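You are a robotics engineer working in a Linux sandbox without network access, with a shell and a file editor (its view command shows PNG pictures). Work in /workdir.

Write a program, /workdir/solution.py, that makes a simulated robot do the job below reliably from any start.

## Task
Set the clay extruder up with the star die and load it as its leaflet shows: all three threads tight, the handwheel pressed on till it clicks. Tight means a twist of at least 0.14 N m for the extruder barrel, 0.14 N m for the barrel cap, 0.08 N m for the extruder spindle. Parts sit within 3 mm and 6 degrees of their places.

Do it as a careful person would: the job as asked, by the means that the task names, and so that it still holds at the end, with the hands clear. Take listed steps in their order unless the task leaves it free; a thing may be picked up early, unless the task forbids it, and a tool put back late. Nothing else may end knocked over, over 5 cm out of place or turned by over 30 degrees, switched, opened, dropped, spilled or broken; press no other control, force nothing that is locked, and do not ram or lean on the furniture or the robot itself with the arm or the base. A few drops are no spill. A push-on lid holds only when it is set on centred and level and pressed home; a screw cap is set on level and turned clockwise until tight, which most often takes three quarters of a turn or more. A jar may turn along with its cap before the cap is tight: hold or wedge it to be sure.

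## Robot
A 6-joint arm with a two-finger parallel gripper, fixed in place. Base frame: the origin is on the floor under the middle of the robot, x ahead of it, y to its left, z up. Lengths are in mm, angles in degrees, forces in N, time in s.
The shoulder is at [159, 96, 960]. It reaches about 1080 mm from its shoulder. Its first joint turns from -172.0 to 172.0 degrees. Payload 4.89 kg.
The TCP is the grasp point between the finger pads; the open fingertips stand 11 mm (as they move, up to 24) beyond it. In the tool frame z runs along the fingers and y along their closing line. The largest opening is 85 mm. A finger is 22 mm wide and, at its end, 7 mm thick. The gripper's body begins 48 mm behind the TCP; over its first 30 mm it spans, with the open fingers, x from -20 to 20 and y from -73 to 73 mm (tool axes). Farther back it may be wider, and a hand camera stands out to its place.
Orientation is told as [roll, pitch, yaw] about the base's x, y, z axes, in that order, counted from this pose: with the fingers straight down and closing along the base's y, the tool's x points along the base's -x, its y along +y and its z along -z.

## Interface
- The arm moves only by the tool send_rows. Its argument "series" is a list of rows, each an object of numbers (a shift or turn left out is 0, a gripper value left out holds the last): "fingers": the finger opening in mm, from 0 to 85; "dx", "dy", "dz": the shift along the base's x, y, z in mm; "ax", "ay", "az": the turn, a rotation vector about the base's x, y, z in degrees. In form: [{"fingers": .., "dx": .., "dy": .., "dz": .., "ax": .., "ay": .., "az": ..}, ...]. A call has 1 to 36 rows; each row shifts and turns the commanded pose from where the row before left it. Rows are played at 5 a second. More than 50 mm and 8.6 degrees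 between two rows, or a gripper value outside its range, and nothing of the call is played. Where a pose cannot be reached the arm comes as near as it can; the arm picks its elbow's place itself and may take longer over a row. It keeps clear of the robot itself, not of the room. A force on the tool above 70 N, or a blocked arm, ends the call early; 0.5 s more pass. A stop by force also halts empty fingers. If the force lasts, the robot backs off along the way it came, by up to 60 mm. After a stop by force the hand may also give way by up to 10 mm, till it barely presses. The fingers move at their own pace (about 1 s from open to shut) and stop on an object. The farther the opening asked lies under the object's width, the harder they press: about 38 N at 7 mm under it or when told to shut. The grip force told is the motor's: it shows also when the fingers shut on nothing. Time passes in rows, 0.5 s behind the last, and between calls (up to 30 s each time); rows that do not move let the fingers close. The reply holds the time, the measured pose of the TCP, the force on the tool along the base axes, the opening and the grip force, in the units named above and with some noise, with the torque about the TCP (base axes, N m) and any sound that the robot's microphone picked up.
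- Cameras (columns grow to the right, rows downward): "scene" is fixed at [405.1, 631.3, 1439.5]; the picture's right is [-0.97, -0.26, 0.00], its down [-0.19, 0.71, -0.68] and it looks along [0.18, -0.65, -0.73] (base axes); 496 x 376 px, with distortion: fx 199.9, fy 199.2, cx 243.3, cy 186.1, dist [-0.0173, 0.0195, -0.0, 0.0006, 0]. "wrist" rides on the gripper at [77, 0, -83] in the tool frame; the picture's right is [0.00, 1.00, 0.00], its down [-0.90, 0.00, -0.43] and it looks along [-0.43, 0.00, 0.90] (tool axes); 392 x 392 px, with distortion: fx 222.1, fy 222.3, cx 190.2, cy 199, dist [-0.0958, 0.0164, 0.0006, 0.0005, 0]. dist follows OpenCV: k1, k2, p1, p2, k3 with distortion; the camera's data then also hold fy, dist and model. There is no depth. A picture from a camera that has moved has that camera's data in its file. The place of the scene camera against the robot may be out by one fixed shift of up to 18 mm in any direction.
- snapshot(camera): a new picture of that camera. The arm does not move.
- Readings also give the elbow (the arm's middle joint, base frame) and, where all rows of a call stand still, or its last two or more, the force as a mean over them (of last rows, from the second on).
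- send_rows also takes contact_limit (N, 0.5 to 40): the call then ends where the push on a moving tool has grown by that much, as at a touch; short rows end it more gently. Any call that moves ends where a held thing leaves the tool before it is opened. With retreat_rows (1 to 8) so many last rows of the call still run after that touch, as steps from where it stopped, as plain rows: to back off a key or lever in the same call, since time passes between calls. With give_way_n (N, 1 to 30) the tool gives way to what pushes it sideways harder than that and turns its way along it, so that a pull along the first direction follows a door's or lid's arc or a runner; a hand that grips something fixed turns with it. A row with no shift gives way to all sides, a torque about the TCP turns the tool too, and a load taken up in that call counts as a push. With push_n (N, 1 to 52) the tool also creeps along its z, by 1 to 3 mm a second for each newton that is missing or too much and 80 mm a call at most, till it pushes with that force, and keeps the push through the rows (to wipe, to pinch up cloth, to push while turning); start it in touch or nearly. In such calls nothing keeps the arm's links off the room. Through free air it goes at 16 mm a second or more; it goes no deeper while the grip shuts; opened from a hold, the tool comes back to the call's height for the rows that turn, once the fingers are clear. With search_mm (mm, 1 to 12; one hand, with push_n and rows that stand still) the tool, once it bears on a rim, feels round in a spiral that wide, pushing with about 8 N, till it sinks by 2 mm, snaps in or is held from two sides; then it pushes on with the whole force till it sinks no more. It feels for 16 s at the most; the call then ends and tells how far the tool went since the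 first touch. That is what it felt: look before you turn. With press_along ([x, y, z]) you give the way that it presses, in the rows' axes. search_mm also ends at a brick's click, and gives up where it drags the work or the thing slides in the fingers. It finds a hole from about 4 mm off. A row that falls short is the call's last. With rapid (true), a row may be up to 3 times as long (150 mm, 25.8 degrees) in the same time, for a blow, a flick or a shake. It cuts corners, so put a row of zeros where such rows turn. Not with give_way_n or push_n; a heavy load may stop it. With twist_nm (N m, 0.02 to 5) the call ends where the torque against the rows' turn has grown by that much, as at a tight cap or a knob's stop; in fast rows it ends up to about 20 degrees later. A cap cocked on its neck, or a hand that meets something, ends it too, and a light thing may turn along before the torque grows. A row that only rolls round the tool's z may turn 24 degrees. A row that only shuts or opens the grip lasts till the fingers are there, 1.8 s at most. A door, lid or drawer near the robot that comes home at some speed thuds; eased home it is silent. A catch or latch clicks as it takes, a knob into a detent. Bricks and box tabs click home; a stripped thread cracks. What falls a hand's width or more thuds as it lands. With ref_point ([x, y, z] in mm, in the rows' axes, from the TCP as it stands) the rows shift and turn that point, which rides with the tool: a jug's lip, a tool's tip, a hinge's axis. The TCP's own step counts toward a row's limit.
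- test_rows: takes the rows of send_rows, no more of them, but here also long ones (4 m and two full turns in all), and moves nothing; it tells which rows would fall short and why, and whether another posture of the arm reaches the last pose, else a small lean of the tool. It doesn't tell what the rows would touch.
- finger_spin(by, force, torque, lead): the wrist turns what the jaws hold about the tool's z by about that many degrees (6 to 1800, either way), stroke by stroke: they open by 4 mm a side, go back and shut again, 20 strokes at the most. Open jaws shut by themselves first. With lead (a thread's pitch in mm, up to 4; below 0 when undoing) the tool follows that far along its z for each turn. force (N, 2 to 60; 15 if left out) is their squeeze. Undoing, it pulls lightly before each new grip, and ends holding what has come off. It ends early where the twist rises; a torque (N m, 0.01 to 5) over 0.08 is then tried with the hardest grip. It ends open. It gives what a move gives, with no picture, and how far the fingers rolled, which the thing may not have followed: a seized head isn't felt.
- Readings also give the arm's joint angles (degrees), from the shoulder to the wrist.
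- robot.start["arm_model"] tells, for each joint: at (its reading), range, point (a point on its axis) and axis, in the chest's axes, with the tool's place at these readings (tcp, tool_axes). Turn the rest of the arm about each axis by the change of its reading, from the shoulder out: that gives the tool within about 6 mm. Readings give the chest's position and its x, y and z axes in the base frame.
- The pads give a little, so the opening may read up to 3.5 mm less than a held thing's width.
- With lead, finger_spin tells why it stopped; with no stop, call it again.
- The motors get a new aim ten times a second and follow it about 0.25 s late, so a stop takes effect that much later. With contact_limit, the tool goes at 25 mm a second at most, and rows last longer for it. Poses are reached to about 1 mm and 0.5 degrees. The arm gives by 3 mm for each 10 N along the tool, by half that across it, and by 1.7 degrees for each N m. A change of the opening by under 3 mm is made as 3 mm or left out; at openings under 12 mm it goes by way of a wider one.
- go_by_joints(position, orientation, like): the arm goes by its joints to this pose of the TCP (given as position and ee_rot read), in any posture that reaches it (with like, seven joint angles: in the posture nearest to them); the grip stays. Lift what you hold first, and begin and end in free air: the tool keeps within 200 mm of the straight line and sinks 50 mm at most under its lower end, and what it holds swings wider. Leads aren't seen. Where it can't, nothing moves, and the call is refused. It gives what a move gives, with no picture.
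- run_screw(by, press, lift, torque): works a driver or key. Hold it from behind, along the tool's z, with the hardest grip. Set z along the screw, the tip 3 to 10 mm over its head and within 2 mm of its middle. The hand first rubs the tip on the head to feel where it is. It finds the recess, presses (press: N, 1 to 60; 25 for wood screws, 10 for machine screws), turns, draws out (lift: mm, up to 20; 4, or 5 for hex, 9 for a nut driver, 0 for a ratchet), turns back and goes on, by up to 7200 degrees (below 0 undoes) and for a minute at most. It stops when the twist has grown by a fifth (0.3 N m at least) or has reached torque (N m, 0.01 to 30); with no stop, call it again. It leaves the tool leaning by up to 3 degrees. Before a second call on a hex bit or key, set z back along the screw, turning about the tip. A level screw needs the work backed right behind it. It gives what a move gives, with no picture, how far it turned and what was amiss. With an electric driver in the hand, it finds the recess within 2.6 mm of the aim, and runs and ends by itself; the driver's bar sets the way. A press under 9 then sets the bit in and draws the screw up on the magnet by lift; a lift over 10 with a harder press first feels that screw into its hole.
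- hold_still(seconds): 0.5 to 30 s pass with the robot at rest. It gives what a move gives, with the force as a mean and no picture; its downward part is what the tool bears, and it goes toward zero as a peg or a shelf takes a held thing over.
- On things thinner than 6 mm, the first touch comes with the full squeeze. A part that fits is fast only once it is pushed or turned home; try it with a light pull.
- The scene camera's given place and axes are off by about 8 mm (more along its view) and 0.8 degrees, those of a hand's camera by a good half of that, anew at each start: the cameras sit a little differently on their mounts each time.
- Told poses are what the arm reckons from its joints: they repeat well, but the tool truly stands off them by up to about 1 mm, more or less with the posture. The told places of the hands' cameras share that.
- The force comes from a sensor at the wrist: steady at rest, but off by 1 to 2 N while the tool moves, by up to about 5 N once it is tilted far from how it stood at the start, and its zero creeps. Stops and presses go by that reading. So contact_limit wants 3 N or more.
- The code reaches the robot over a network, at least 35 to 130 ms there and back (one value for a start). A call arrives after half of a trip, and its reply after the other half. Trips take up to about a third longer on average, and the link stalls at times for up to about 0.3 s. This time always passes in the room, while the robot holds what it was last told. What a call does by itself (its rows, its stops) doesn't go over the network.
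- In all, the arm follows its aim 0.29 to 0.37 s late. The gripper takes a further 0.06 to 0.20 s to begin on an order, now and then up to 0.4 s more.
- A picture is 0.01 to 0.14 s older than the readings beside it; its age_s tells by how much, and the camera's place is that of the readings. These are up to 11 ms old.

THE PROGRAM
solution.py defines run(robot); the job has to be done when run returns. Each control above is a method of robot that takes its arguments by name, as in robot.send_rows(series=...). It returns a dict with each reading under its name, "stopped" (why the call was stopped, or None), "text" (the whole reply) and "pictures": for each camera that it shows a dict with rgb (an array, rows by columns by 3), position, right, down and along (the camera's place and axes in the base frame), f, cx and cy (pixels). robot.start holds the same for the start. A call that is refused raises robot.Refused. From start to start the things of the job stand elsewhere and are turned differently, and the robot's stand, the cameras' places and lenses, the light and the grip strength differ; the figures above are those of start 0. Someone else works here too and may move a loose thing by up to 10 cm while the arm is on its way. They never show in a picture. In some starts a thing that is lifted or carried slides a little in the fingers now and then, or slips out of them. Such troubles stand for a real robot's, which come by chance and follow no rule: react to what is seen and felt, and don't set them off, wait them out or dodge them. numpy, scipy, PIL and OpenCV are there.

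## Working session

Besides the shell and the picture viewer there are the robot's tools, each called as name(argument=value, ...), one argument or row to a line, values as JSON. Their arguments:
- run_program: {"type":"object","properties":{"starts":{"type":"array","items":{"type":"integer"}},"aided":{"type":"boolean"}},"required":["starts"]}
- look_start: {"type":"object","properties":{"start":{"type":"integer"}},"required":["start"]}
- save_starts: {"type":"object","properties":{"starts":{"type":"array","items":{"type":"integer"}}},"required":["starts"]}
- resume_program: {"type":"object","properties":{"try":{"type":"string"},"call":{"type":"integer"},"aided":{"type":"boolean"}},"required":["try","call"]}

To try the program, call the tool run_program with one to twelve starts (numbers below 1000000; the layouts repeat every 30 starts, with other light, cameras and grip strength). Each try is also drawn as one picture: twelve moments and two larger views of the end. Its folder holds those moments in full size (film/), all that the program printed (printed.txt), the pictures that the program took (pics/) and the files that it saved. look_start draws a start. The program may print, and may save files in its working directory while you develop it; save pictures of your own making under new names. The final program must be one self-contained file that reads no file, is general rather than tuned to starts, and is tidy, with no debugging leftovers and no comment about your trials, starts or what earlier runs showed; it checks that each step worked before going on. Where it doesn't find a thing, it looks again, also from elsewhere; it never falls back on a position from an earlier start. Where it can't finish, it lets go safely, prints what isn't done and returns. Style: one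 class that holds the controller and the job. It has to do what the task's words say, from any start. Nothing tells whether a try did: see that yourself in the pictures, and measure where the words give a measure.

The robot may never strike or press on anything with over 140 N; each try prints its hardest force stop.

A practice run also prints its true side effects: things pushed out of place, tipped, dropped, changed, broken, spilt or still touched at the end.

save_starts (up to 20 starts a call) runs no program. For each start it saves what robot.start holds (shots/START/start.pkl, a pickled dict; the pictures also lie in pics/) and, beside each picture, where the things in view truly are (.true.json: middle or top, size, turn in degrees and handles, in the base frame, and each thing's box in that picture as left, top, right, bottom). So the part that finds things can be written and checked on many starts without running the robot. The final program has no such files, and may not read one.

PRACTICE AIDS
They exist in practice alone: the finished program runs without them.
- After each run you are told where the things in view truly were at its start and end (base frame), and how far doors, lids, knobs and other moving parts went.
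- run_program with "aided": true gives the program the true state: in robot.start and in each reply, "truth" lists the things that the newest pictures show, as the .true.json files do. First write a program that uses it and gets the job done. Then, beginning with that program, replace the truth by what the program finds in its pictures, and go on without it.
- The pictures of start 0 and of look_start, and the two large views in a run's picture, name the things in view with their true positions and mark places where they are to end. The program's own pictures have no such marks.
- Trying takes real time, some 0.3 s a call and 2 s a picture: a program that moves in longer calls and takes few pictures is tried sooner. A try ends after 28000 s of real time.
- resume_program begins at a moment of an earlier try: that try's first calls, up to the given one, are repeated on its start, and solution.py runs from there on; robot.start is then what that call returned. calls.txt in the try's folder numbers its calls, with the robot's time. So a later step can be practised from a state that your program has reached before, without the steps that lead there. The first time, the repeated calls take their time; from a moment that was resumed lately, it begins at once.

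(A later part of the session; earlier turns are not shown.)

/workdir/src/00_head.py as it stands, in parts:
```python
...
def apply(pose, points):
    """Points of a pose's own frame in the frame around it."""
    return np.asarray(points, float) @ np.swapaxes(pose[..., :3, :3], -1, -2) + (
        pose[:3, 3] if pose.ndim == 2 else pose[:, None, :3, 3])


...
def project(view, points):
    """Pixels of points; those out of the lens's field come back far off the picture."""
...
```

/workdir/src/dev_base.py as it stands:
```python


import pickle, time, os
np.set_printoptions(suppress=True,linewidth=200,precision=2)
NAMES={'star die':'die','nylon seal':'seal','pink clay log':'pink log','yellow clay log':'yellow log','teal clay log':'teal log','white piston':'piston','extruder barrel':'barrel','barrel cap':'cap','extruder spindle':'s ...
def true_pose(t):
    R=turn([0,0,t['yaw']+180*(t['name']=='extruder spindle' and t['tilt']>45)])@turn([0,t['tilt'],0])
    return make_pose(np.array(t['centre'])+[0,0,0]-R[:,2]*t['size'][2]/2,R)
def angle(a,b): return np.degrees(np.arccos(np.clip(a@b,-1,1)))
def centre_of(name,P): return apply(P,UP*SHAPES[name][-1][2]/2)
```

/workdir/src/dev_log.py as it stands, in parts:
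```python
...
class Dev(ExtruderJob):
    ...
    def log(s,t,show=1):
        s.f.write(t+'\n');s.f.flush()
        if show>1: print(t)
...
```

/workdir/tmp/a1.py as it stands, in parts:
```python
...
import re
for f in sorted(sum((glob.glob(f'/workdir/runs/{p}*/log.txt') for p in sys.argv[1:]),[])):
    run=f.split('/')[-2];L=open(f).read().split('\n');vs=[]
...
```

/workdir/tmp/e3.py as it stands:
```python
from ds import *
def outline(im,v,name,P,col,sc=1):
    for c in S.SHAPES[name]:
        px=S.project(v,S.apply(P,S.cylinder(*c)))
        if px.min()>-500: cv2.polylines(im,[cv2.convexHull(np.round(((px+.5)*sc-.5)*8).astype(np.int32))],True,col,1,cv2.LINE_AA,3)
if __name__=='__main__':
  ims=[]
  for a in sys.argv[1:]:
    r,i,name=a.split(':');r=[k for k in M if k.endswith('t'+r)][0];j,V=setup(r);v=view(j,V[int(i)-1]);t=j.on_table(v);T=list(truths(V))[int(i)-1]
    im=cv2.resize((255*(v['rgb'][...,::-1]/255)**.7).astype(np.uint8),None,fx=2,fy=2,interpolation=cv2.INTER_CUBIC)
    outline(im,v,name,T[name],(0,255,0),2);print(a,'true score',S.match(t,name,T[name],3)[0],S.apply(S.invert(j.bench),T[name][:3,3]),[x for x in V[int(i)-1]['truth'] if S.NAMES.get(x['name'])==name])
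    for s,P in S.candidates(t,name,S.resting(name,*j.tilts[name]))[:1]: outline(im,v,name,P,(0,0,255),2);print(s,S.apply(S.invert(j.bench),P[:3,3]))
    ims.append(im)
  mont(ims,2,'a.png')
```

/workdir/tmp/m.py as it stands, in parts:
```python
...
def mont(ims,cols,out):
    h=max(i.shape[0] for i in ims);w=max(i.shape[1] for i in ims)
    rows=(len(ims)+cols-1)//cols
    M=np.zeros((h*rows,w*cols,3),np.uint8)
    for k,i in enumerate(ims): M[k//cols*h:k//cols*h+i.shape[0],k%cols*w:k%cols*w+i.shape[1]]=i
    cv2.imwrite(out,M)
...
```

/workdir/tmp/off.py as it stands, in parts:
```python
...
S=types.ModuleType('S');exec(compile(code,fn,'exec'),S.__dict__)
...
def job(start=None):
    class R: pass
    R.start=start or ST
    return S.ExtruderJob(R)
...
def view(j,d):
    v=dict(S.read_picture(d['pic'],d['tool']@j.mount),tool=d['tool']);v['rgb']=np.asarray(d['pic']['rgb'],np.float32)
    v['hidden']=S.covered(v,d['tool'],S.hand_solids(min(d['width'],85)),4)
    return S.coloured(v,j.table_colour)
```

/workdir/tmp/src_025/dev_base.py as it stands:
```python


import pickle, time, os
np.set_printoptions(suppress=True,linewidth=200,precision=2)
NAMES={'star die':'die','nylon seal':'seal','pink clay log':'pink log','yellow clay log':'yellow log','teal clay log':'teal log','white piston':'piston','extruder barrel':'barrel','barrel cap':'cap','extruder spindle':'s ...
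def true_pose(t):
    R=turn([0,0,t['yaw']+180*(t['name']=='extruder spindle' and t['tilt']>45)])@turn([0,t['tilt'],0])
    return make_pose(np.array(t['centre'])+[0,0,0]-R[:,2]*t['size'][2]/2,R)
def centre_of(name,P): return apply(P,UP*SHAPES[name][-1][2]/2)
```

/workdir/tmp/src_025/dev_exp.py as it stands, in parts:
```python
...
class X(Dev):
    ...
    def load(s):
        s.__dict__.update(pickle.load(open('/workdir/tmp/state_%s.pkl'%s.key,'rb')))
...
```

View /workdir/runs/028_start67/film.png

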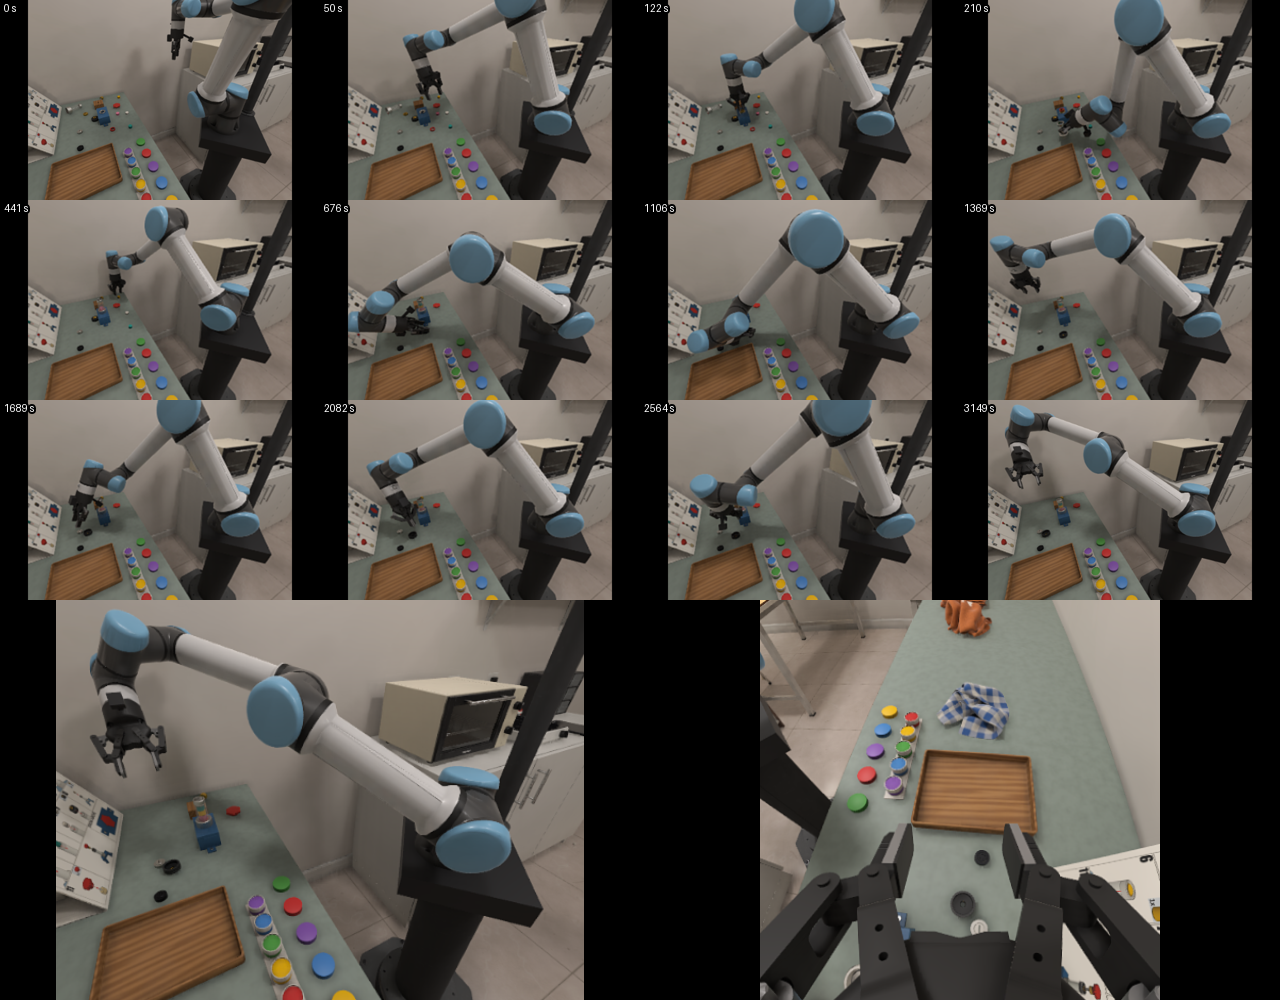

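```bash
cd /workdir; grep -n 'lean -1' runs/028_start67/log.txt; n=$(grep -n 'lean -135' runs/028_start67/log.txt | head -1 | cut -d: -f1); sed -n "$((n-3)),$((n+22))p" runs/028_start67/log.txt | cut -c1-200; echo; grep -v '^   #' runs/027_start*/log.txt runs/026_start*/log.txt | grep -i 'cap' | grep -v 'view\|notice' | cut -c1-190; cat tmp/g1.py; cat tmp/off.py
```

```text
914: grip cap (41, 6, 4) lean -135 in [ 2.11 -0.    7.49] w 41.6
   #768 t1766 {'n': 3} p[-109.6   80.8   41.6] F[-2.3, 1.0, -1.1] Tz-0.09 w61.6 
   #769 t1769 {'contact_limit': 6, 'n': 11} p[-100.8   93.1   26.8] F[-2.7, 1.2, -1.6] Tz-0.11 w61.6 
   #770 t1771 {'n': 1, 'fingers': 31.0} p[-100.9   93.1   26.8] F[-3.0, 1.3, -1.7] Tz-0.13 w41.6 
 grip cap (41, 6, 4) lean -135 in [ 2.11 -0.    7.49] w 41.6
   #771 t1774 {'contact_limit': 15, 'n': 10} p[-118.8   67.1   58.3] F[-1.8, 0.4, -2.0] Tz-0.04 w41.6 
  view 239 #772 lifted cap
 lifted cap err[ 0.1 -1.  -0.5] ang0 dtilt-0
   #773 t1777 {'contact_limit': 4, 'n': 22} p[-118.9   67.3   26.6] F[-2.9, 0.8, -0.4] Tz-0.08 w41.6 stopped in row 13: the force on the tool changed by as much as was asked; the commanded pose now li
   #774 t1778 {'n': 1, 'fingers': 55.6} p[-118.9   67.2   26.6] F[-2.3, 0.8, -0.9] Tz-0.06 w55.2 
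   #775 t1780 {'n': 6} p[-118.9   67.3   57.6] F[-2.7, 0.4, -2.3] Tz-0.07 w55.2 
   #776 t1784 {'n': 16} p[-92.6 118.5 186.1] F[1.1, 0.5, 0.1] Tz-0.02 w55.2 
  view 240 #777 locate cap
   #778 t1788 {'n': 11} p[-113.7  -55.7  185.9] F[1.2, 0.7, 0.2] Tz-0.02 w55.2 
  view 241 #779 locate cap
   #780 t1791 {'n': 13} p[156.3 -56.  185.4] F[-0.2, 1.1, -0.2] Tz0.03 w55.2 
  view 242 #781 locate cap
   #782 t1795 {'n': 12} p[108.9 155.9 185. ] F[-0.7, 0.6, -0.1] Tz0.05 w55.2 
  view 243 #783 locate cap
   #784 t1800 {'n': 19} p[-74.5 160.6 185.6] F[1.0, 0.5, 0.1] Tz0.01 w55.2 
  view 244 #785 locate cap
   #786 t1803 {'n': 10} p[-68.1 123.1  59.5] F[-0.2, 1.0, 0.3] Tz-0.01 w55.2 
  view 245 #787 locate cap
   #788 t1811 {'n': 33} p[-139.    54.2  112.8] F[1.3, 0.6, 0.1] Tz0.03 w55.2 
  view 246 #789 locate cap
   #790 t1819 {'n': 36} p[-91.6  66.  105.3] F[-1.3, 1.5, -1.2] Tz0.04 w55.2 
   #791 t1821 {'n': 7} p[-90.2  65.5 112.2] F[-1.0, 0.9, -0.9] Tz0.04 w55.2 

runs/027_start5/log.txt: located cap at [ 85. 103.  10.] err[-0.1  1.1  0. ] ang0 tilt 0 score 0.60
runs/027_start5/log.txt: cap: seen tilt 0 true 0 score 0.60 err[-0.1  1.1  0. ] ang0
runs/027_start5/log.txt: grip cap (41, 10, 4) lean 45 in [12.66  0.   24.81] w 41.5
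runs/027_start5/log.txt: lifted cap err[-0.4  0.8 -0.3] ang0
runs/027_start5/log.txt: hover cap err[0.6 0.3 0.3] ang90
runs/027_start5/log.txt: FLIP cap 90 True
runs/027_start5/log.txt: located cap at [112.  81.  10.] err[-0.3  1.6  0. ] ang0 tilt 180 score 0.60
runs/027_start5/log.txt: cap: seen tilt 180 true 180 score 0.60 err[-0.3  1.6  0. ] ang0
runs/027_start5/log.txt: grip cap (41, 6, 4) lean 125 in [-0.73  0.    5.59] w 41.5
runs/027_start5/log.txt: lifted cap err[-0.   1.6 -0.3] ang0
runs/027_start5/log.txt: hover cap err[0.6 0.2 0.7] ang90
runs/027_start5/log.txt: located cap at [ 94. 123.  10.] err[0.6 1.  0. ] ang0 tilt 180 score 0.60
runs/027_start5/log.txt: cap: seen tilt 180 true 180 score 0.60 err[0.6 1.  0. ] ang0
runs/027_start5/log.txt: grip cap (41, 6, 4) lean 125 in [-1.47 -0.    7.13] w 41.5
runs/027_start5/log.txt: lifted cap err[-0.3  0.7  0.3] ang0
runs/027_start5/log.txt: hover cap err[-0.   0.6  0.8] ang91
runs/027_start5/log.txt: located cap at [106. 125.  10.] err[-0.1  1.4  0. ] ang0 tilt 180 score 0.60
runs/027_start5/log.txt: cap: seen tilt 180 true 180 score 0.60 err[-0.1  1.4  0. ] ang0
runs/027_start5/log.txt: grip cap (41, 6, 4) lean -135 in [2.08 0.   7.4 ] w 41.5
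runs/027_start5/log.txt: lifted cap err[0.  0.4 0.2] ang0
runs/027_start5/log.txt: hover cap err[0.7 0.  0.3] ang90
runs/027_start5/log.txt: located cap at [ 91. 125.  10.] err[0.8 1.2 0. ] ang0 tilt 180 score 0.60
runs/027_start5/log.txt: cap: seen tilt 180 true 180 score 0.60 err[0.8 1.2 0. ] ang0
runs/027_start5/log.txt: grip cap (41, 6, 4) lean -135 in [ 1.86 -0.    7.76] w 40.4
runs/027_start5/log.txt: lifted cap err[ 0.1  0.4 -0.5] ang0
runs/027_start5/log.txt: hover cap err[ 0.4  0.6 -0. ] ang90
runs/027_start5/log.txt: located cap at [-219.  -79.   10.]  tilt 180 score 0.60
runs/027_start5/log.txt: cap: seen tilt 180 true 179 score 0.60 
runs/027_start5/log.txt: grip cap (41, 6, 4) lean 115 in [-0.74 -0.    4.05] w 41.5
runs/027_start5/log.txt: lifted cap err[ 0.7 -0.2 -0.4] ang0
runs/027_start5/log.txt: hover cap err[-0.2  0.9  0.6] ang90
runs/027_start5/log.txt: located cap at [-181.  -45.   10.] err[0.6 0.9 0. ] ang0 tilt 180 score 0.60
runs/027_start5/log.txt: cap: seen tilt 180 true 180 score 0.60 err[0.6 0.9 0. ] ang0
runs/027_start5/log.txt: grip cap (41, 6, 4) lean 115 in [-0.61  0.    4.1 ] w 41.5
runs/027_start5/log.txt: lifted cap err[ 0.6  0.8 -0. ] ang0
runs/027_start5/log.txt: hover cap err[0.5 0.  0. ] ang90
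runs/027_start5/log.txt:!! cap the cap could not be taken from above
runs/026_start5/log.txt: located cap at [ 85. 102.  10.] err[-0.2  1.1  0. ] ang0 tilt 0 score 0.60
runs/026_start5/log.txt: cap: seen tilt 0 true 0 score 0.60 err[-0.2  1.1  0. ] ang0
runs/026_start5/log.txt: grip cap (41, 10, 4) lean 45 in [12.89 -0.   23.76] w 41.5
runs/026_start5/log.txt: lifted cap err[ 0.2  1.1 -0.1] ang0
runs/026_start5/log.txt: hover cap err[ 0.9 -0.1  0.5] ang90
runs/026_start5/log.txt: FLIP cap 90 True
runs/026_start5/log.txt:!! cap the cap is nowhere to be seen
from off import *
import lay,time
def world(s):
    j=job(pickle.load(open(f'/workdir/shots/{s}/start.pkl','rb')))
    f=lay.frame(s)
    if f is None:
        sc,b=S.guess_bench(S.read_picture(j.robot.start['pictures']['scene'],S.camera_pose(j.robot.start['pictures']['scene'])));j.bench=b
    else: j.bench=S.make_pose([*(f[0]-lay.rz(f[1])@[0,10]),740],S.turn([0,0,f[1]]))
    j.leaflet=j.bench@S.make_pose([0,max(200,max(S.apply(S.invert(j.bench),t["centre"])[1] for k,t in lay.truth(s).items() if k in S.NAMES)+40),0])
    j.loose={S.NAMES[k]:S.true_pose(t) for k,t in lay.truth(s).items() if k in S.NAMES}
    for k,p in (('hair die',(-185,135,0)),('ribbon die',(-65,135,0))): j.loose.setdefault(k,j.bench@S.make_pose(p))
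    j.aim=j.over_axis(150,0)
    return j,f is not None
if __name__=='__main__':
  for s in range(int(sys.argv[1]),30,2):
    j,ok=world(s);out=[];t0=time.time()
    for name in S.STEPS:
        if name not in j.loose: out.append(name[:4]+':?');continue
        P=j.loose[name];pl=sorted(j.grasps(name,P),key=lambda p:p[0])
        if not pl: out.append(name[:4]+':NONE');j.loose.pop(name);continue
        c,goal,way,op,grip=pl[0];lean=S.lean_of(S.invert(goal)@P);tilt=np.degrees(np.arcsin(-goal[2,0]));bank=np.degrees(np.arcsin(goal[2,1]))
        room=j.clearance(goal,op,None,name)[0]
        if c>165 or (name not in ("barrel","spindle") and c>40): out.append(f'{name[:4]}:c{c:.0f} t{tilt:.0f} b{bank:.0f} l{lean:.0f} g{grip[1]:.0f} o{op-grip[0]:.0f} r{room:.0f}')
        j.loose.pop(name);j.stack_top=max(j.stack_top,S.STEPS[name][2])
    print(s,'' if ok else '~',' | '.join(out),f'{time.time()-t0:.0f}s')
import sys,glob,pickle,cv2,numpy as np,os,types
SRC=sorted(glob.glob('/workdir/src/[0-9]*.py'))
code=''.join(open(f).read() for f in SRC)+open('/workdir/src/dev_base.py').read()
fn=f'/workdir/tmp/core_now.py';open(fn,'w').write(code)
S=types.ModuleType('S');exec(compile(code,fn,'exec'),S.__dict__)
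from m import mont
ST=pickle.load(open('/workdir/shots/0/start.pkl','rb'))
def job(start=None):
    class R: pass
    R.start=start or ST
    return S.ExtruderJob(R)
def views(run): return [pickle.load(open(f,'rb')) for f in sorted(glob.glob(f'/workdir/runs/{run}/v*.pkl'))]
def view(j,d):
    v=dict(S.read_picture(d['pic'],d['tool']@j.mount),tool=d['tool']);v['rgb']=np.asarray(d['pic']['rgb'],np.float32)
    v['hidden']=S.covered(v,d['tool'],S.hand_solids(min(d['width'],85)),4)
    return S.coloured(v,j.table_colour)
```

```bash
cd /workdir; grep -v '^   #' runs/028_start76/log.txt | grep -v '  view' | awk '/== fit_next barrel/{f=1} /== fit_next pink/{f=0} /== fit_next spindle/{f=1} f' | cut -c1-160 | head -90
```

```text
== fit_next barrel #76 t176 real 211
 located barrel at [ 31. -44.  21.] err[-0.9 -1.8  0.9] ang28 dtilt-0 tilt 96 score 0.40
 grip barrel (46, 3, 3) lean -81 in [ 0.33 -0.   17.  ] w 46.1
 lifted barrel err[-0.9 -0.5  8.6] ang16 dtilt-12
 hover barrel err[ 1.6 -8.8  1.3] ang36 dtilt-12
 located barrel at [-107.  -84.   21.] err[-0.2 -1.4  0.9] ang73 dtilt-0 tilt 96 score 0.55
 grip barrel (31, 60, 43) lean 50 in [39.76 -0.   45.59] w 30.4
 lifted barrel err[ 0.8 -2.1  0.2] ang74 dtilt-1
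 hover barrel err[-0.5  0.1 -1.9] ang1 dtilt-1
 located barrel at [ -19. -120.   45.] err[0.1 0.1 0. ] ang0 dtilt0 tilt 0 score 0.48
 grip barrel (31, 75, 58) lean -0 in [-0.29 -0.   82.1 ] w 31.4
 lifted barrel err[ 0.8 -0.8  0.1] ang0 dtilt0
 hover barrel err[0.2 0.1 0. ] ang0 dtilt0
 set in barrel foot 54.6
 wrench True
 feel 140 0.00
== fit_next spindle #286 t798 real 874
 located spindle at [192. 163.  13.] err[ 0.8 -0.4  0. ] ang0 dtilt-0 tilt 90 score 0.60
 grip spindle (26, 46.5, 40) lean 75 in [40.3  -0.   27.45] w 25.6
 lifted spindle err[ 1.  -0.6  0.7] ang73 dtilt-0
 hover spindle err[ 0.7 -0.6  0.2] ang79 dtilt-0
 located spindle at [ 26. 133.  13.] err[ 0.1  0.  -0. ] ang90 dtilt-0 tilt 90 score 0.55
 grip spindle (7.6, 20, 3) lean 45 in [ 8.21 -0.   28.15] w 7.7
 lifted spindle err[ 0.8 -0.9 -0. ] ang90 dtilt0
 hover spindle err[ 0.2 -0.6  0.9] ang90 dtilt0
 located spindle at [ 41. 119.  13.] err[ 1.  -0.5  0. ] ang90 dtilt-0 tilt 90 score 0.58
 grip spindle (7.6, 20, 3) lean 45 in [ 7.54 -0.   29.24] w 7.0
 lifted spindle err[ 0.1 -0.2  1. ] ang89 dtilt0
 hover spindle err[ 0.9 -0.5  0.1] ang89 dtilt0
 located spindle at [ 40. 120.  13.] err[-0.1 -0.7 -0. ] ang89 dtilt-0 tilt 90 score 0.58
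 grip spindle (7.6, 20, 3) lean 45 in [ 6.82  0.   29.15] w 7.0
 lifted spindle err[ 0.1 -0.8  0.3] ang89 dtilt0
 hover spindle err[ 0.8 -0.8  0.1] ang90 dtilt0
 located spindle at [ 40. 120.  13.] err[-0.1 -0.9  0. ] ang91 dtilt-0 tilt 90 score 0.56
 grip spindle (7.6, 20, 3) lean 45 in [ 7.69 -0.   28.98] w 7.0
 lifted spindle err[ 1.2 -0.4  0.8] ang90 dtilt0
 hover spindle err[ 0.6 -1.  -0.1] ang90 dtilt0
 located spindle at [ 40. 120.  13.] err[ 0.8 -0.1 -0. ] ang90 dtilt-0 tilt 90 score 0.58
 grip spindle (7.6, 20, 3) lean 45 in [ 7.46 -0.   29.11] w 7.0
 lifted spindle err[ 0.6 -0.4  0.3] ang91 dtilt-0
 hover spindle err[ 0.1 -0.7  0.6] ang90 dtilt-0
!! #428 spindle the spindle could not be taken from above
== fit_next spindle #429 t1082 real 1176
 located spindle at [ 40. 120.  13.] err[ 0.7 -0.7 -0. ] ang90 dtilt-0 tilt 90 score 0.56
 grip spindle (7.6, 20, 3) lean 45 in [ 8.04 -0.   29.06] w 7.0
 lifted spindle err[ 0.7 -0.3  0.2] ang90 dtilt-0
 hover spindle err[-0.1 -0.4  0.8] ang90 dtilt-0
 located spindle at [ 40. 119.  13.] err[ 0.7 -0.4 -0. ] ang90 dtilt-0 tilt 90 score 0.57
 grip spindle (7.6, 20, 3) lean 45 in [ 7.28 -0.   29.04] w 7.0
 lifted spindle err[-0.1  0.   0.1] ang90 dtilt-0
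 hover spindle err[ 0.6 -0.5  0.6] ang90 dtilt0
 located spindle at [ 20. 120.  13.] err[ 0.5 -0.8  0. ] ang90 dtilt-0 tilt 90 score 0.57
 grip spindle (7.6, 20, 3) lean 45 in [ 7.62  0.   29.47] w 7.0
 lifted spindle err[ 0.3 -0.1  0.7] ang90 dtilt-0
 hover spindle err[ 0.1 -0.3  0.4] ang89 dtilt-0
 located spindle at [ 40. 120.  13.] err[ 0.7 -0.1  0. ] ang89 dtilt-0 tilt 90 score 0.55
 grip spindle (7.6, 20, 3) lean 45 in [ 8.08  0.   28.72] w 7.0
 lifted spindle err[ 0.3 -0.6  0.3] ang89 dtilt-0
 hover spindle err[0.1 0.1 0.6] ang90 dtilt0
 located spindle at [ 41. 120.  13.] err[ 0.2 -0.6  0. ] ang89 dtilt-0 tilt 90 score 0.56
 grip spindle (7.6, 20, 3) lean 45 in [ 8.19 -0.   28.63] w 7.0
 lifted spindle err[ 0.3 -0.6  0.9] ang90 dtilt0
 hover spindle err[ 0.1 -0.1  0.9] ang90 dtilt-0
 located spindle at [ 40. 120.  13.] err[ 0.9 -0.2  0. ] ang90 dtilt-0 tilt 90 score 0.58
 grip spindle (7.6, 20, 3) lean 45 in [ 7.88 -0.   29.29] w 7.0
 lifted spindle err[ 0.6 -0.9  0.5] ang91 dtilt0
 hover spindle err[ 0.6 -1.1  1.2] ang90 dtilt0
!! #579 spindle the spindle could not be taken from above
== fit_next spindle #580 t1406 real 1531
 located spindle at [ 40. 120.  13.] err[ 0.1 -0.   0. ] ang90 dtilt-0 tilt 90 score 0.59
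 grip spindle (7.6, 20, 3) lean 45 in [ 7.67 -0.   30.03] w 7.0
 lifted spindle err[ 0.5 -0.3  0.3] ang90 dtilt-0
 hover spindle err[ 0.1 -0.4  1.1] ang90 dtilt-0
 located spindle at [ 40. 140.  13.] err[ 0.  -0.9  0. ] ang90 dtilt-0 tilt 90 score 0.60
 grip spindle (7.6, 20, 3) lean 45 in [ 8.24  0.   30.03] w 7.0
 lifted spindle err[-0.5 -0.4  0.5] ang90 dtilt-0
 hover spindle err[ 0.  -0.5  0.6] ang90 dtilt-0
 located spindle at [ 41. 120.  13.] err[ 0.4 -0.5  0. ] ang90 dtilt-0 tilt 90 score 0.55
 grip spindle (7.6, 20, 3) lean 45 in [ 7.27 -0.   29.1 ] w 7.0
 lifted spindle err[ 0.3 -0.2  0.1] ang90 dtilt-0
 hover spindle err[ 0.4 -0.9  0.8] ang90 dtilt0
 located spindle at [ 40. 120.  13.] err[ 0.4 -0.2  0. ] ang90 dtilt-0 tilt 90 score 0.57
 grip spindle (7.6, 20, 3) lean 45 in [ 7.63  0.   29.07] w 7.0
 lifted spindle err[ 0.3 -0.2  0.3] ang90 dtilt-0
 hover spindle err[-0.1 -0.9  0.3] ang90 dtilt-0
 located spindle at [ 40. 140.  13.] err[ 0.9 -0.7  0. ] ang90 dtilt-0 tilt 90 score 0.58
 grip spindle (26, 46.5, 40) lean 60 in [34.22 -0.   37.94] w 25.3
 lifted spindle err[ 0.5 -0.6  0.2] ang90 dtilt-0
 hover spindle err[-1.  -0.3  0.3] ang0 dtilt0
 located spindle at [150.  10.  34.] err[ 0.1 -0.5  0.5] ang0 dtilt0 tilt 0 score 0.60
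```

```bash
cd /workdir; show(){ n=$(grep -n '^!!' runs/028_start$1/log.txt | head -1 | cut -d: -f1); echo "--- $1"; sed -n "$((n-$2)),$((n+$3))p" runs/028_start$1/log.txt | cut -c1-175; }; show 60 12 12; show 66 10 8; show 62 3 22
```

```text
--- 60
== fit_next die #31 t74 real 98
   #32 t79 {'n': 20} p[-84.5 -51.6  49.2] F[-0.3, -0.7, 0.3] Tz-0.01 w70.0 
  view 14 #33 locate die
 located die at [-121. -116.    6.] err[ 0.8 -0.8  0.5] ang0 dtilt0 tilt 0 score 0.60
   #34 t85 {'n': 7} p[-121.4 -116.5   72.4] F[0.8, -0.2, 0.0] Tz-0.02 w70.0 
   #35 t86 {'n': 1, 'fingers': 48.0} p[-121.5 -116.5   72.4] F[0.7, -0.3, 0.0] Tz-0.02 w47.9 
  view 15 #36 pick die
   #37 t90 {'n': 5} p[-121.3 -116.3   49. ] F[0.1, 0.1, 0.6] Tz0.02 w47.9 
   #38 t91 {'n': 3} p[-120.4 -116.6   49.2] F[0.3, 0.1, -0.1] Tz0.01 w47.9 
   #39 t94 {'contact_limit': 6, 'n': 11} p[-120.5 -116.3   28. ] F[0.4, -0.2, 0.5] Tz0.01 w47.9 
   #40 t95 {'n': 1, 'fingers': 18.0} p[-120.5 -116.3   28. ] F[0.6, -0.1, 0.7] Tz0.02 w17.8 
   #41 t97 {'n': 1, 'fingers': 44.0} p[-120.5 -116.3   28. ] F[0.5, -0.1, 0.3] Tz0.01 w44.1 
!! #41 die the fingers did not close on the die
   #42 t99 {'n': 7} p[-120.7 -116.4   76.8] F[0.5, -0.2, -0.3] Tz0.0 w44.1 
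== fit_next die #42 t99 real 123
   #43 t102 {'n': 9} p[-82.1 -74.6 195. ] F[0.5, -0.3, -1.1] Tz-0.04 w44.1 
  view 16 #44 locate die
   #45 t107 {'n': 17} p[-125.1 -105.9   48.3] F[0.4, 0.0, 0.5] Tz0.01 w44.1 
  view 17 #46 locate die
   #47 t115 {'n': 15} p[-105.3  -18.7   60. ] F[-0.1, -0.6, -0.9] Tz-0.05 w44.1 
  view 18 #48 locate die
   #49 t119 {'n': 16} p[-169.9  -72.4  115.2] F[0.8, 0.3, 1.5] Tz-0.04 w44.1 
  view 19 #50 locate die
   #51 t125 {'n': 25} p[-196.7  -47.9  115.8] F[-0.1, 0.2, -0.9] Tz-0.02 w44.1 
  view 20 #52 locate die
--- 66
   #56 t128 {'n': 12} p[ 56.2 201.2  41.6] F[0.6, 0.5, 0.2] Tz0.02 w12.4 
  view 18 #57 locate seal
 located seal at [-16. 180.   4.] err[ 0.7 -0.2  0.5] ang0 dtilt0 tilt 0 score 0.60
   #58 t134 {'n': 11} p[-16.  179.9  71.8] F[1.2, -1.0, 0.0] Tz0.01 w12.4 
   #59 t136 {'n': 1, 'fingers': 48.0} p[-15.9 179.8  71.8] F[1.0, -0.8, 0.1] Tz0.02 w48.3 
  view 19 #60 pick seal
   #61 t140 {'n': 5} p[-15.9 179.7  48.3] F[0.7, -0.1, 0.1] Tz0.03 w48.3 
   #62 t143 {'contact_limit': 6, 'n': 11} p[-15.9 179.5  26.8] F[0.2, 0.1, 0.2] Tz0.02 w48.3 
   #63 t145 {'n': 1, 'fingers': 18.0} p[-15.9 179.5  26.8] F[0.3, 0.1, 0.0] Tz0.03 w18.4 
   #64 t146 {'n': 1, 'fingers': 44.0} p[-15.9 179.5  26.8] F[-0.1, -0.1, 0.3] Tz0.03 w44.3 
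!! #64 seal the fingers did not close on the seal
   #65 t148 {'n': 7} p[-16.  179.7  75.3] F[0.6, -0.1, -0.8] Tz0.02 w44.3 
== fit_next seal #65 t148 real 172
   #66 t151 {'n': 9} p[ 21.5 222.3 191.7] F[0.0, 0.7, -0.9] Tz0.01 w44.3 
  view 20 #67 locate seal
   #68 t156 {'n': 10} p[ 46.1 184.7  41.5] F[0.7, -0.5, -0.2] Tz0.02 w44.3 
  view 21 #69 locate seal
   #70 t163 {'n': 8} p[ 79.  181.4  56.5] F[0.1, -0.2, -1.1] Tz-0.01 w44.3 
  view 22 #71 locate seal
--- 62
  view 35 #142 lifted pink log
 lifted pink log err[-0.1  0.4  0.5] ang0 dtilt0
   #143 t432 {'n': 16} p[ -0.1  -0.1 195.5] F[0.0, 0.0, 1.1] Tz0.03 w17.9 heard: thud stopped in row 14: the held thing left the tool; the commanded pose is now the measured o
!! #143 pink log the pink log slipped out of the fingers
   #144 t435 {'n': 8} p[ -0.6  -0.1 246. ] F[-0.2, 0.2, 0.9] Tz0.01 w17.9 
== fit_next pink log #144 t435 real 488
   #145 t437 {'n': 6} p[  0.5   0.  197. ] F[0.7, 0.2, 1.1] Tz0.03 w17.9 
   #146 t438 {'n': 1, 'fingers': 12.0} p[  0.5   0.  197.1] F[0.7, 0.2, 1.0] Tz0.03 w12.2 
   #147 t446 {'contact_limit': 4, 'n': 36} p[  0.1  -0.3 164.3] F[0.0, 0.0, 1.4] Tz0.02 w12.2 stopped in row 36: the force on the tool changed by as much as was asked; the com
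   #148 t448 {'push_n': 6, 'n': 4} p[  0.2  -0.2 164.3] F[-1.1, 0.0, 7.3] Tz0.01 w12.2 
 feel 140 0.30
   #149 t450 {'n': 6} p[  0.6  -0.  195.4] F[0.0, -0.1, 1.0] Tz0.02 w12.2 
   #150 t452 {'n': 7} p[ 56.7  53.6 189. ] F[0.2, 0.3, 1.6] Tz0.05 w12.2 
  view 36 #151 in_barrel pink log
   #152 t454 {'n': 7} p[ 40.7  66.8 214.1] F[0.5, 0.2, 1.2] Tz0.03 w12.2 
  view 37 #153 in_barrel pink log
 in_barrel pink log 0.00
   #154 t458 {'n': 10} p[ 54.8  29.9 195. ] F[0.8, 0.6, 1.1] Tz0.06 w12.2 
  view 38 #155 locate pink log
   #156 t462 {'n': 13} p[  -1.7 -157.    58.5] F[1.1, 0.2, 0.8] Tz0.02 w12.2 
  view 39 #157 locate pink log
   #158 t469 {'n': 29} p[ -96.  -192.3  123. ] F[0.9, 0.3, 2.2] Tz0.04 w12.2 
  view 40 #159 locate pink log
   #160 t475 {'n': 24} p[ -55.9 -185.7  122.8] F[-0.6, -1.0, 0.0] Tz0.03 w12.2 
  view 41 #161 locate pink log
   #162 t481 {'n': 26} p[ -82.2 -154.6  123. ] F[1.1, 0.7, -0.5] Tz0.08 w12.2 
```

```bash
cd /workdir; for s in 64 70 71; do echo "--- $s"; grep -v '^   #' runs/028_start$s/log.txt | awk '/^!!/{f=1} f{print; if(/set in/)exit}' | grep -v '  view' | cut -c1-150 | uniq -c; done; for s in 61 63; do echo "--- $s"; grep -v '^   #' runs/028_start$s/log.txt | grep 'grip\|==' | cut -c1-70 | tr '\n' ';' | sed 's/ in \[[^]]*\]//g; s/fit_next//g; s/real [0-9]*//g'; echo; done; grep -h '^ survey\|^ calib' runs/028*/log.txt
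```

```text
--- 64
      1 !! #236 piston the piston slipped out of the fingers
      1 == fit_next piston #237 t620 real 691
      1  located piston at [245. -15.   7.] err[-0.1  0.2  0. ] ang0 dtilt0 tilt 0 score 0.60
      1  grip piston (22, 11, 7.5) lean 15 in [ 7.33 -0.   27.95] w 21.5
      1  lifted piston err[ 0.2 -0.3 -0.5] ang0 dtilt0
      1  hover piston err[ 0.3 -0.3 -0.3] ang0 dtilt0
      1  located piston at [ 120. -120.    7.] err[ 0.  -0.5 -0. ] ang0 dtilt0 tilt 0 score 0.60
      1  grip piston (22, 11, 7.5) lean -0 in [ 0.09 -0.   31.7 ] w 22.0
      1  lifted piston err[ 0.   0.2 -0.2] ang0 dtilt0
      1  hover piston err[-0.5  0.1  0.1] ang0 dtilt0
      1  set in piston foot 133.4
--- 70
      1 !! #291 spindle the spindle slipped out of the fingers
      1 == fit_next spindle #292 t765 real 846
      1  located spindle at [150.   9.  35.] err[-0.   0.4  0.5] ang0 dtilt0 tilt 0 score 0.60
      1  grip spindle (26, 46.5, 40) lean 0 in [ 0.06 -0.   64.6 ] w 25.5
      1  lifted spindle err[ 0.5  0.6 -0.2] ang0 dtilt0
      1  hover spindle err[-0.1  0.4  0.5] ang1 dtilt1
      1  set in spindle foot 141.8
--- 71
      1 !! #42 die the die slipped out of the fingers
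      1 == fit_next die #43 t106 real 131
      1  feel 65.7 -9.90
      1  located die at [  9. -73.   6.] err[-0.6  0.2  0.5] ang0 dtilt0 tilt 0 score 0.60
      1  grip die (28, 7, 3) lean 0 in [-0.13  0.   27.5 ] w 28.1
      1  lifted die err[-0.4 -0.1  0.2] ang0 dtilt0
      1  hover die err[-0.5  0.4  0.6] ang0 dtilt0
      1  set in die foot 52.5
--- 61
== prepare die #0 t0 ;==  die #32 t77 ; grip die (28, 7, 3) lean 15 w 28.1; grip die (28, 7, 3) lean -0 w 28.1;==  seal #76 t182 ; grip seal (28, 6, 2.5) lean 0 w 27.5;==  barrel #100 t234 ; grip barrel (31, 46, 29) lean 95 w 30.8; grip barrel (31, 60, 43) lean 65 w 30.8; grip barrel (31, 75, 58) lean -0 w 31.3;==  pink log #181 t516 ; grip pink log (21.2, 13, 9) lean -0 w 21.3;==  yellow log #207 t565 ; grip yellow log (21.2, 13, 9) lean 0 w 21.3;==  teal log #231 t611 ; grip teal log (21.2, 13, 9) lean 0 w 21.3;==  piston #254 t656 ; grip piston (22, 11, 7.5) lean 0 w 21.9;==  cap #277 t702 ; grip cap (41, 10, 4) lean 0 w 40.8;==  spindle #307 t837 ; grip spindle (26, 46.5, 40) lean 45 w 25.9; grip spindle (26, 46.5, 40) lean 0 w 25.7;==  handwheel #386 t1138 ; grip handwheel (48, 15, 10) lean -0 w 47.5;== withdraw  #420 t1217 ;
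--- 63
== prepare die #0 t0 ;==  die #31 t78 ; grip die (28, 7, 3) lean 0 w 28.0;==  seal #53 t126 ; grip seal (28, 6, 2.5) lean -0 w 28.0;==  barrel #75 t176 ; grip barrel (31, 60, 43) lean 51 w 30.8; grip barrel (31, 75, 58) lean 0 w 31.6;==  pink log #132 t393 ; grip pink log (21.2, 13, 9) lean -0 w 21.1;==  yellow log #155 t438 ; grip yellow log (21.2, 13, 9) lean 15 w 21.1; grip yellow log (21.2, 13, 9) lean -0 w 20.9;==  teal log #203 t545 ; grip teal log (21.2, 13, 9) lean -0 w 21.1;==  piston #226 t588 ; grip piston (22, 11, 7.5) lean -0 w 21.6;==  cap #249 t638 ; grip cap (41, 10, 4) lean 0 w 41.6;==  spindle #285 t783 ; grip spindle (26, 46.5, 40) lean -45 w 26.0; grip spindle (26, 46.5, 40) lean 0 w 25.6;==  handwheel #363 t1081 ; grip handwheel (48, 15, 10) lean 15 w 47.6; grip handwheel (48, 15, 10) lean -0 w 47.6;== withdraw  #422 t1218 ;
 calib [-0.15  1.84 -0.11] [-0.16 -0.86  0.13] block [149.    9.9  18. ]
 survey touch 0.10 leaflet 238 -2 missing set()
 calib [-2.72  3.83  2.62] [-0.11 -0.09  0.44] block [149.3  10.1  18. ]
 survey touch -0.10 leaflet 241 -1 missing set()
 calib [ 2.07 -1.67  0.88] [ 0.2   0.08 -0.23] block [149.5   9.8  18. ]
 survey touch -0.60 leaflet 244 0 missing set()
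 calib [-3.03  1.06 -5.73] [ 0.44 -0.03 -0.39] block [149.2  11.7  18. ]
 survey touch -0.20 leaflet 247 2 missing set()
 calib [2.72 5.65 1.  ] [ 0.21  0.35 -0.07] block [150.    9.6  18. ]
 survey touch -0.10 leaflet 241 -0 missing set()
 calib [-1.67  1.86 -3.31] [-0.15 -0.31 -0.02] block [149.8   9.6  18. ]
 survey touch -0.10 leaflet 244 -2 missing set()
 calib [-0.71  4.14 -9.49] [-0.52 -0.37 -0.08] block [149.4  10.5  18. ]
 survey touch -0.20 leaflet 241 -0 missing set()
 calib [ -3.59  -3.06 -11.22] [-0.15  0.04 -0.03] block [150.5   9.2  18. ]
 survey touch -0.20 leaflet 244 -1 missing set()
 calib [  2.12   1.34 -10.45] [-0.11 -0.05  0.35] block [150.   10.1  18. ]
 survey touch -0.30 leaflet 238 0 missing set()
 calib [  2.48  -1.96 -13.49] [-0.37  0.37  0.46] block [150.   10.8  18. ]
 survey touch -0.30 leaflet 244 -0 missing set()
```

```bash
cd /workdir/tmp; cat > lf.py <<'E'
from off import *
import re
ims=[]
for f in sorted(sum((glob.glob(f'/workdir/runs/{p}*/log.txt') for p in sys.argv[1:]),[])):
    m=re.search(r'view (\d+) #\d+ leaflet',open(f).read())
    if not m: continue
    d=pickle.load(open(f.replace('log.txt',f'v{int(m[1]):03d}.pkl'),'rb'));j=job();j.mount=d['mount'];j.table_colour=d['table_colour'];v=view(j,d)
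    l=np.radians(S.LEAFLET_LEAN)
    xs,ss=np.meshgrid(np.arange(-210,230,.7),np.arange(310,-5,-.7))
    P=S.apply(d['leaflet'],np.stack([xs,ss*np.sin(l),ss*np.cos(l)],-1).reshape(-1,3))
    px=S.project(v,P).reshape(*xs.shape,2).astype(np.float32)
    im=cv2.remap(v['rgb'][...,::-1].astype(np.uint8).copy(),px[...,0],px[...,1],cv2.INTER_CUBIC)
    cv2.putText(im,f.split('/')[-2],(5,15),0,.5,(0,0,255),1);ims.append(im)
mont(ims,3,'a.png')
E
python lf.py 028
```

```text
(no output)
```

View /workdir/tmp/a.png

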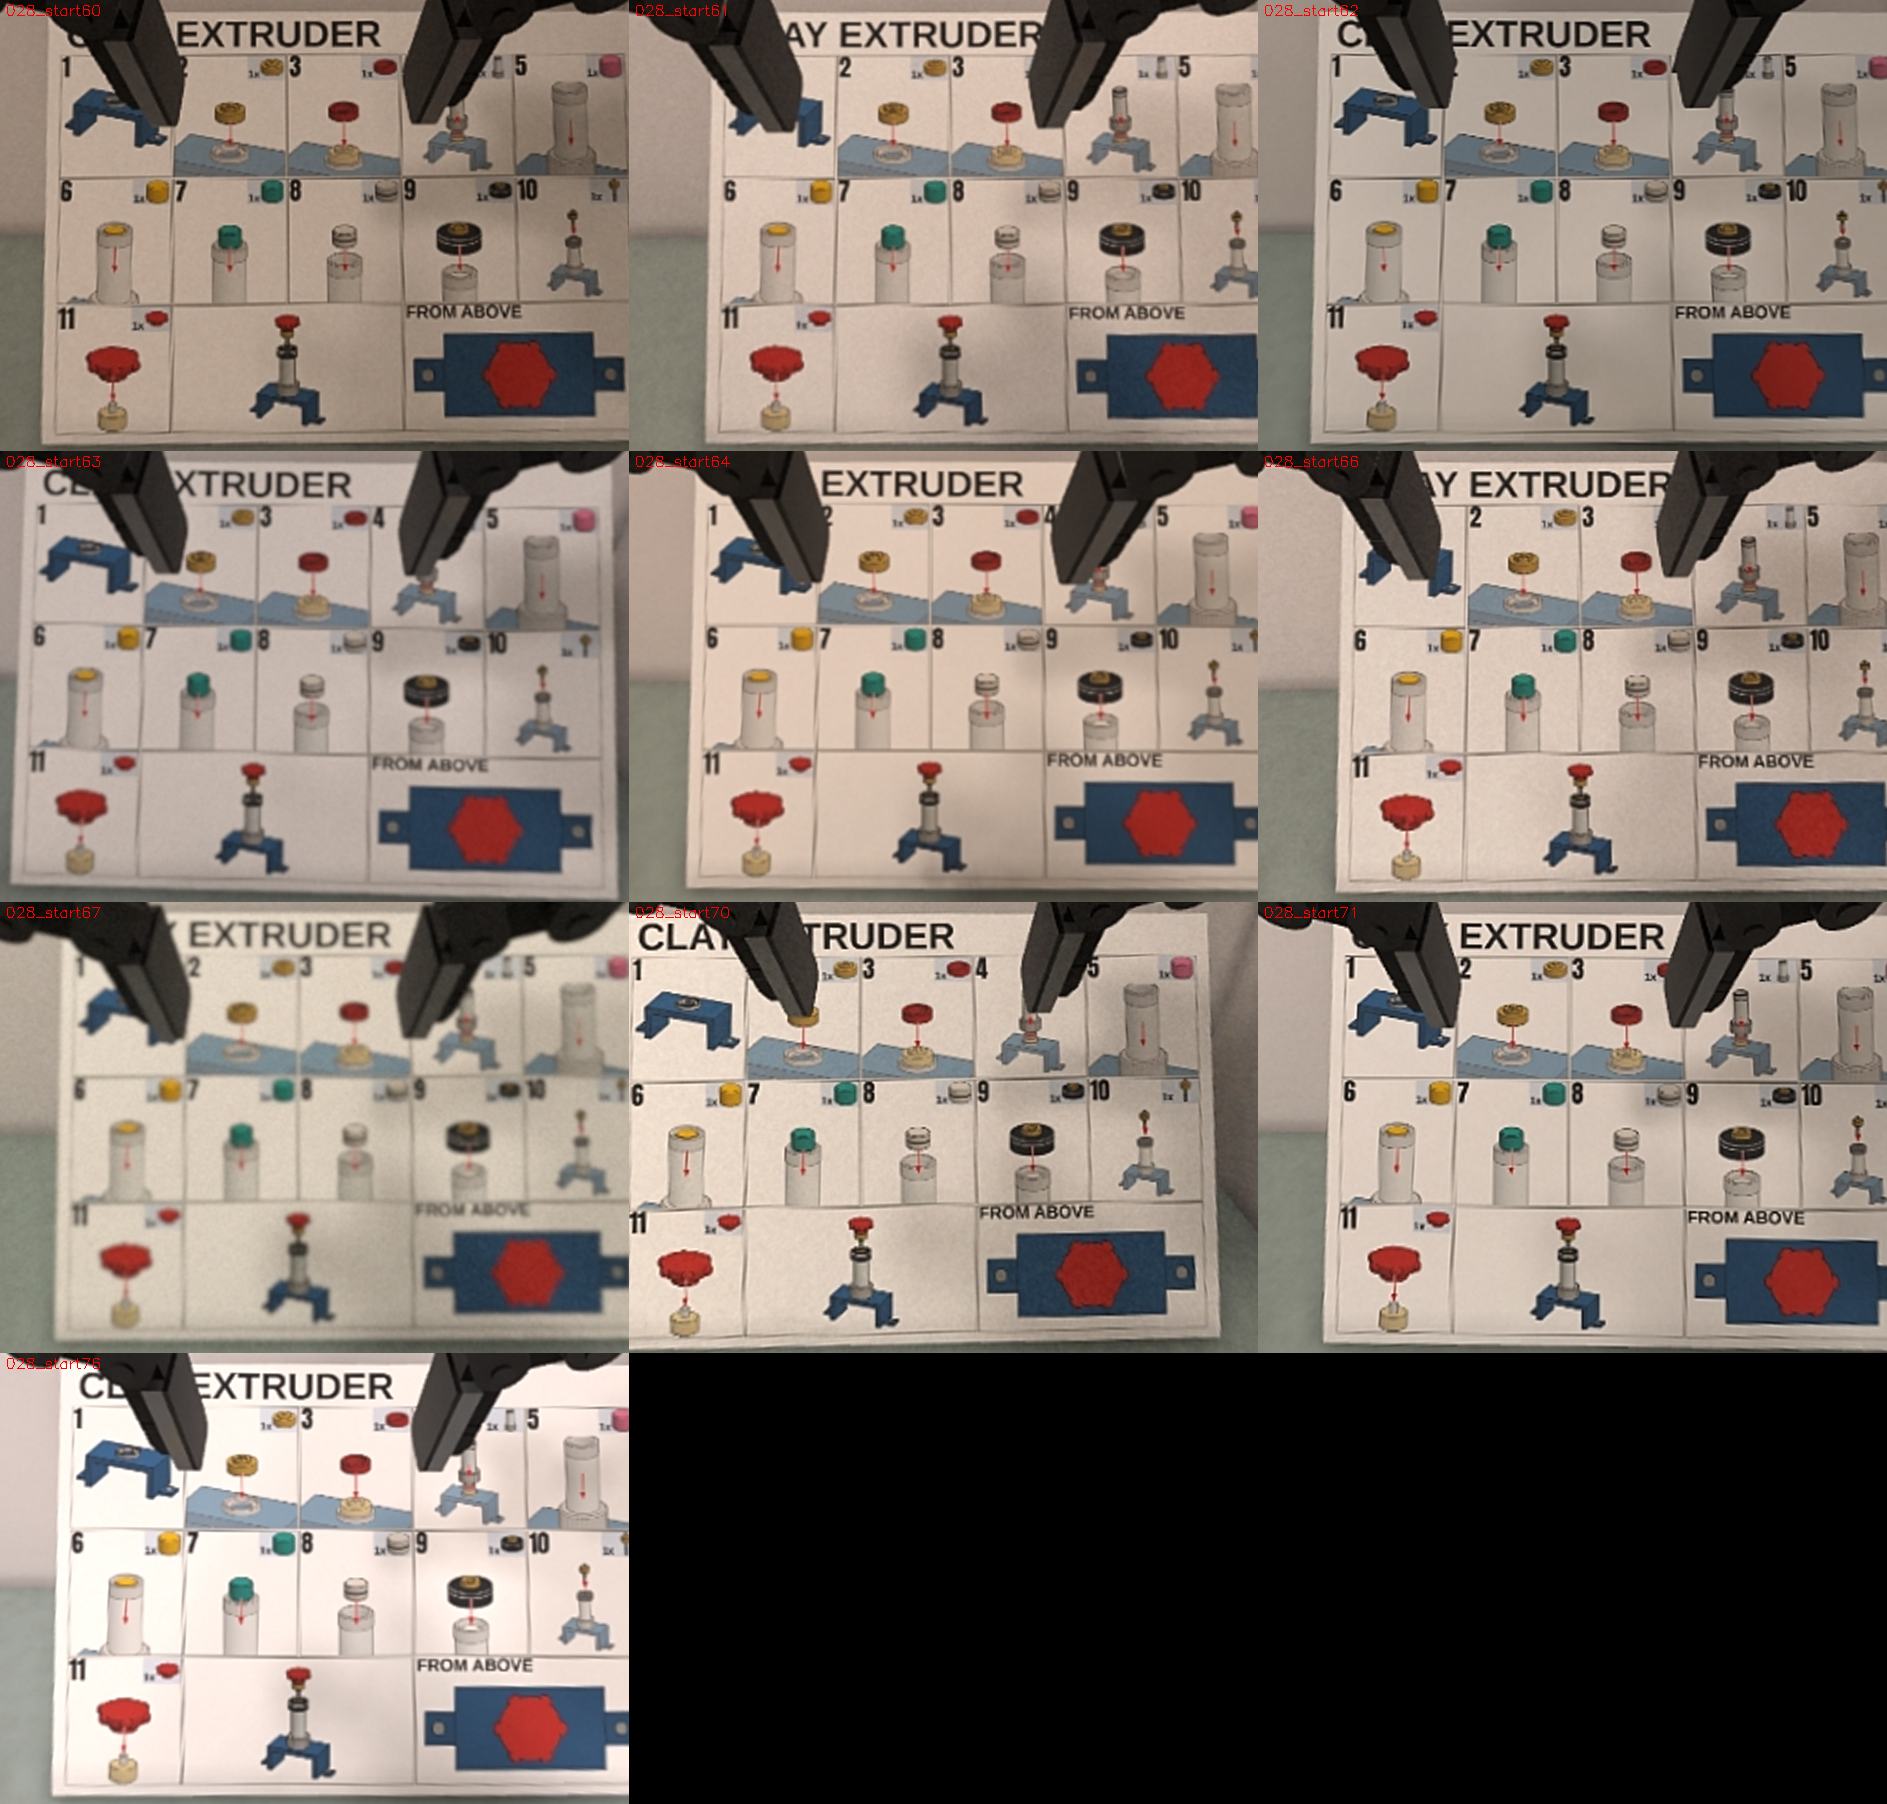

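```bash
cd /workdir/tmp; python r1.py 1.6 3 028_start67:206 027_start0:50 028_start67:53 028_start67:59 028_start76:22 028_start67:80
```

```text
(no output)
```

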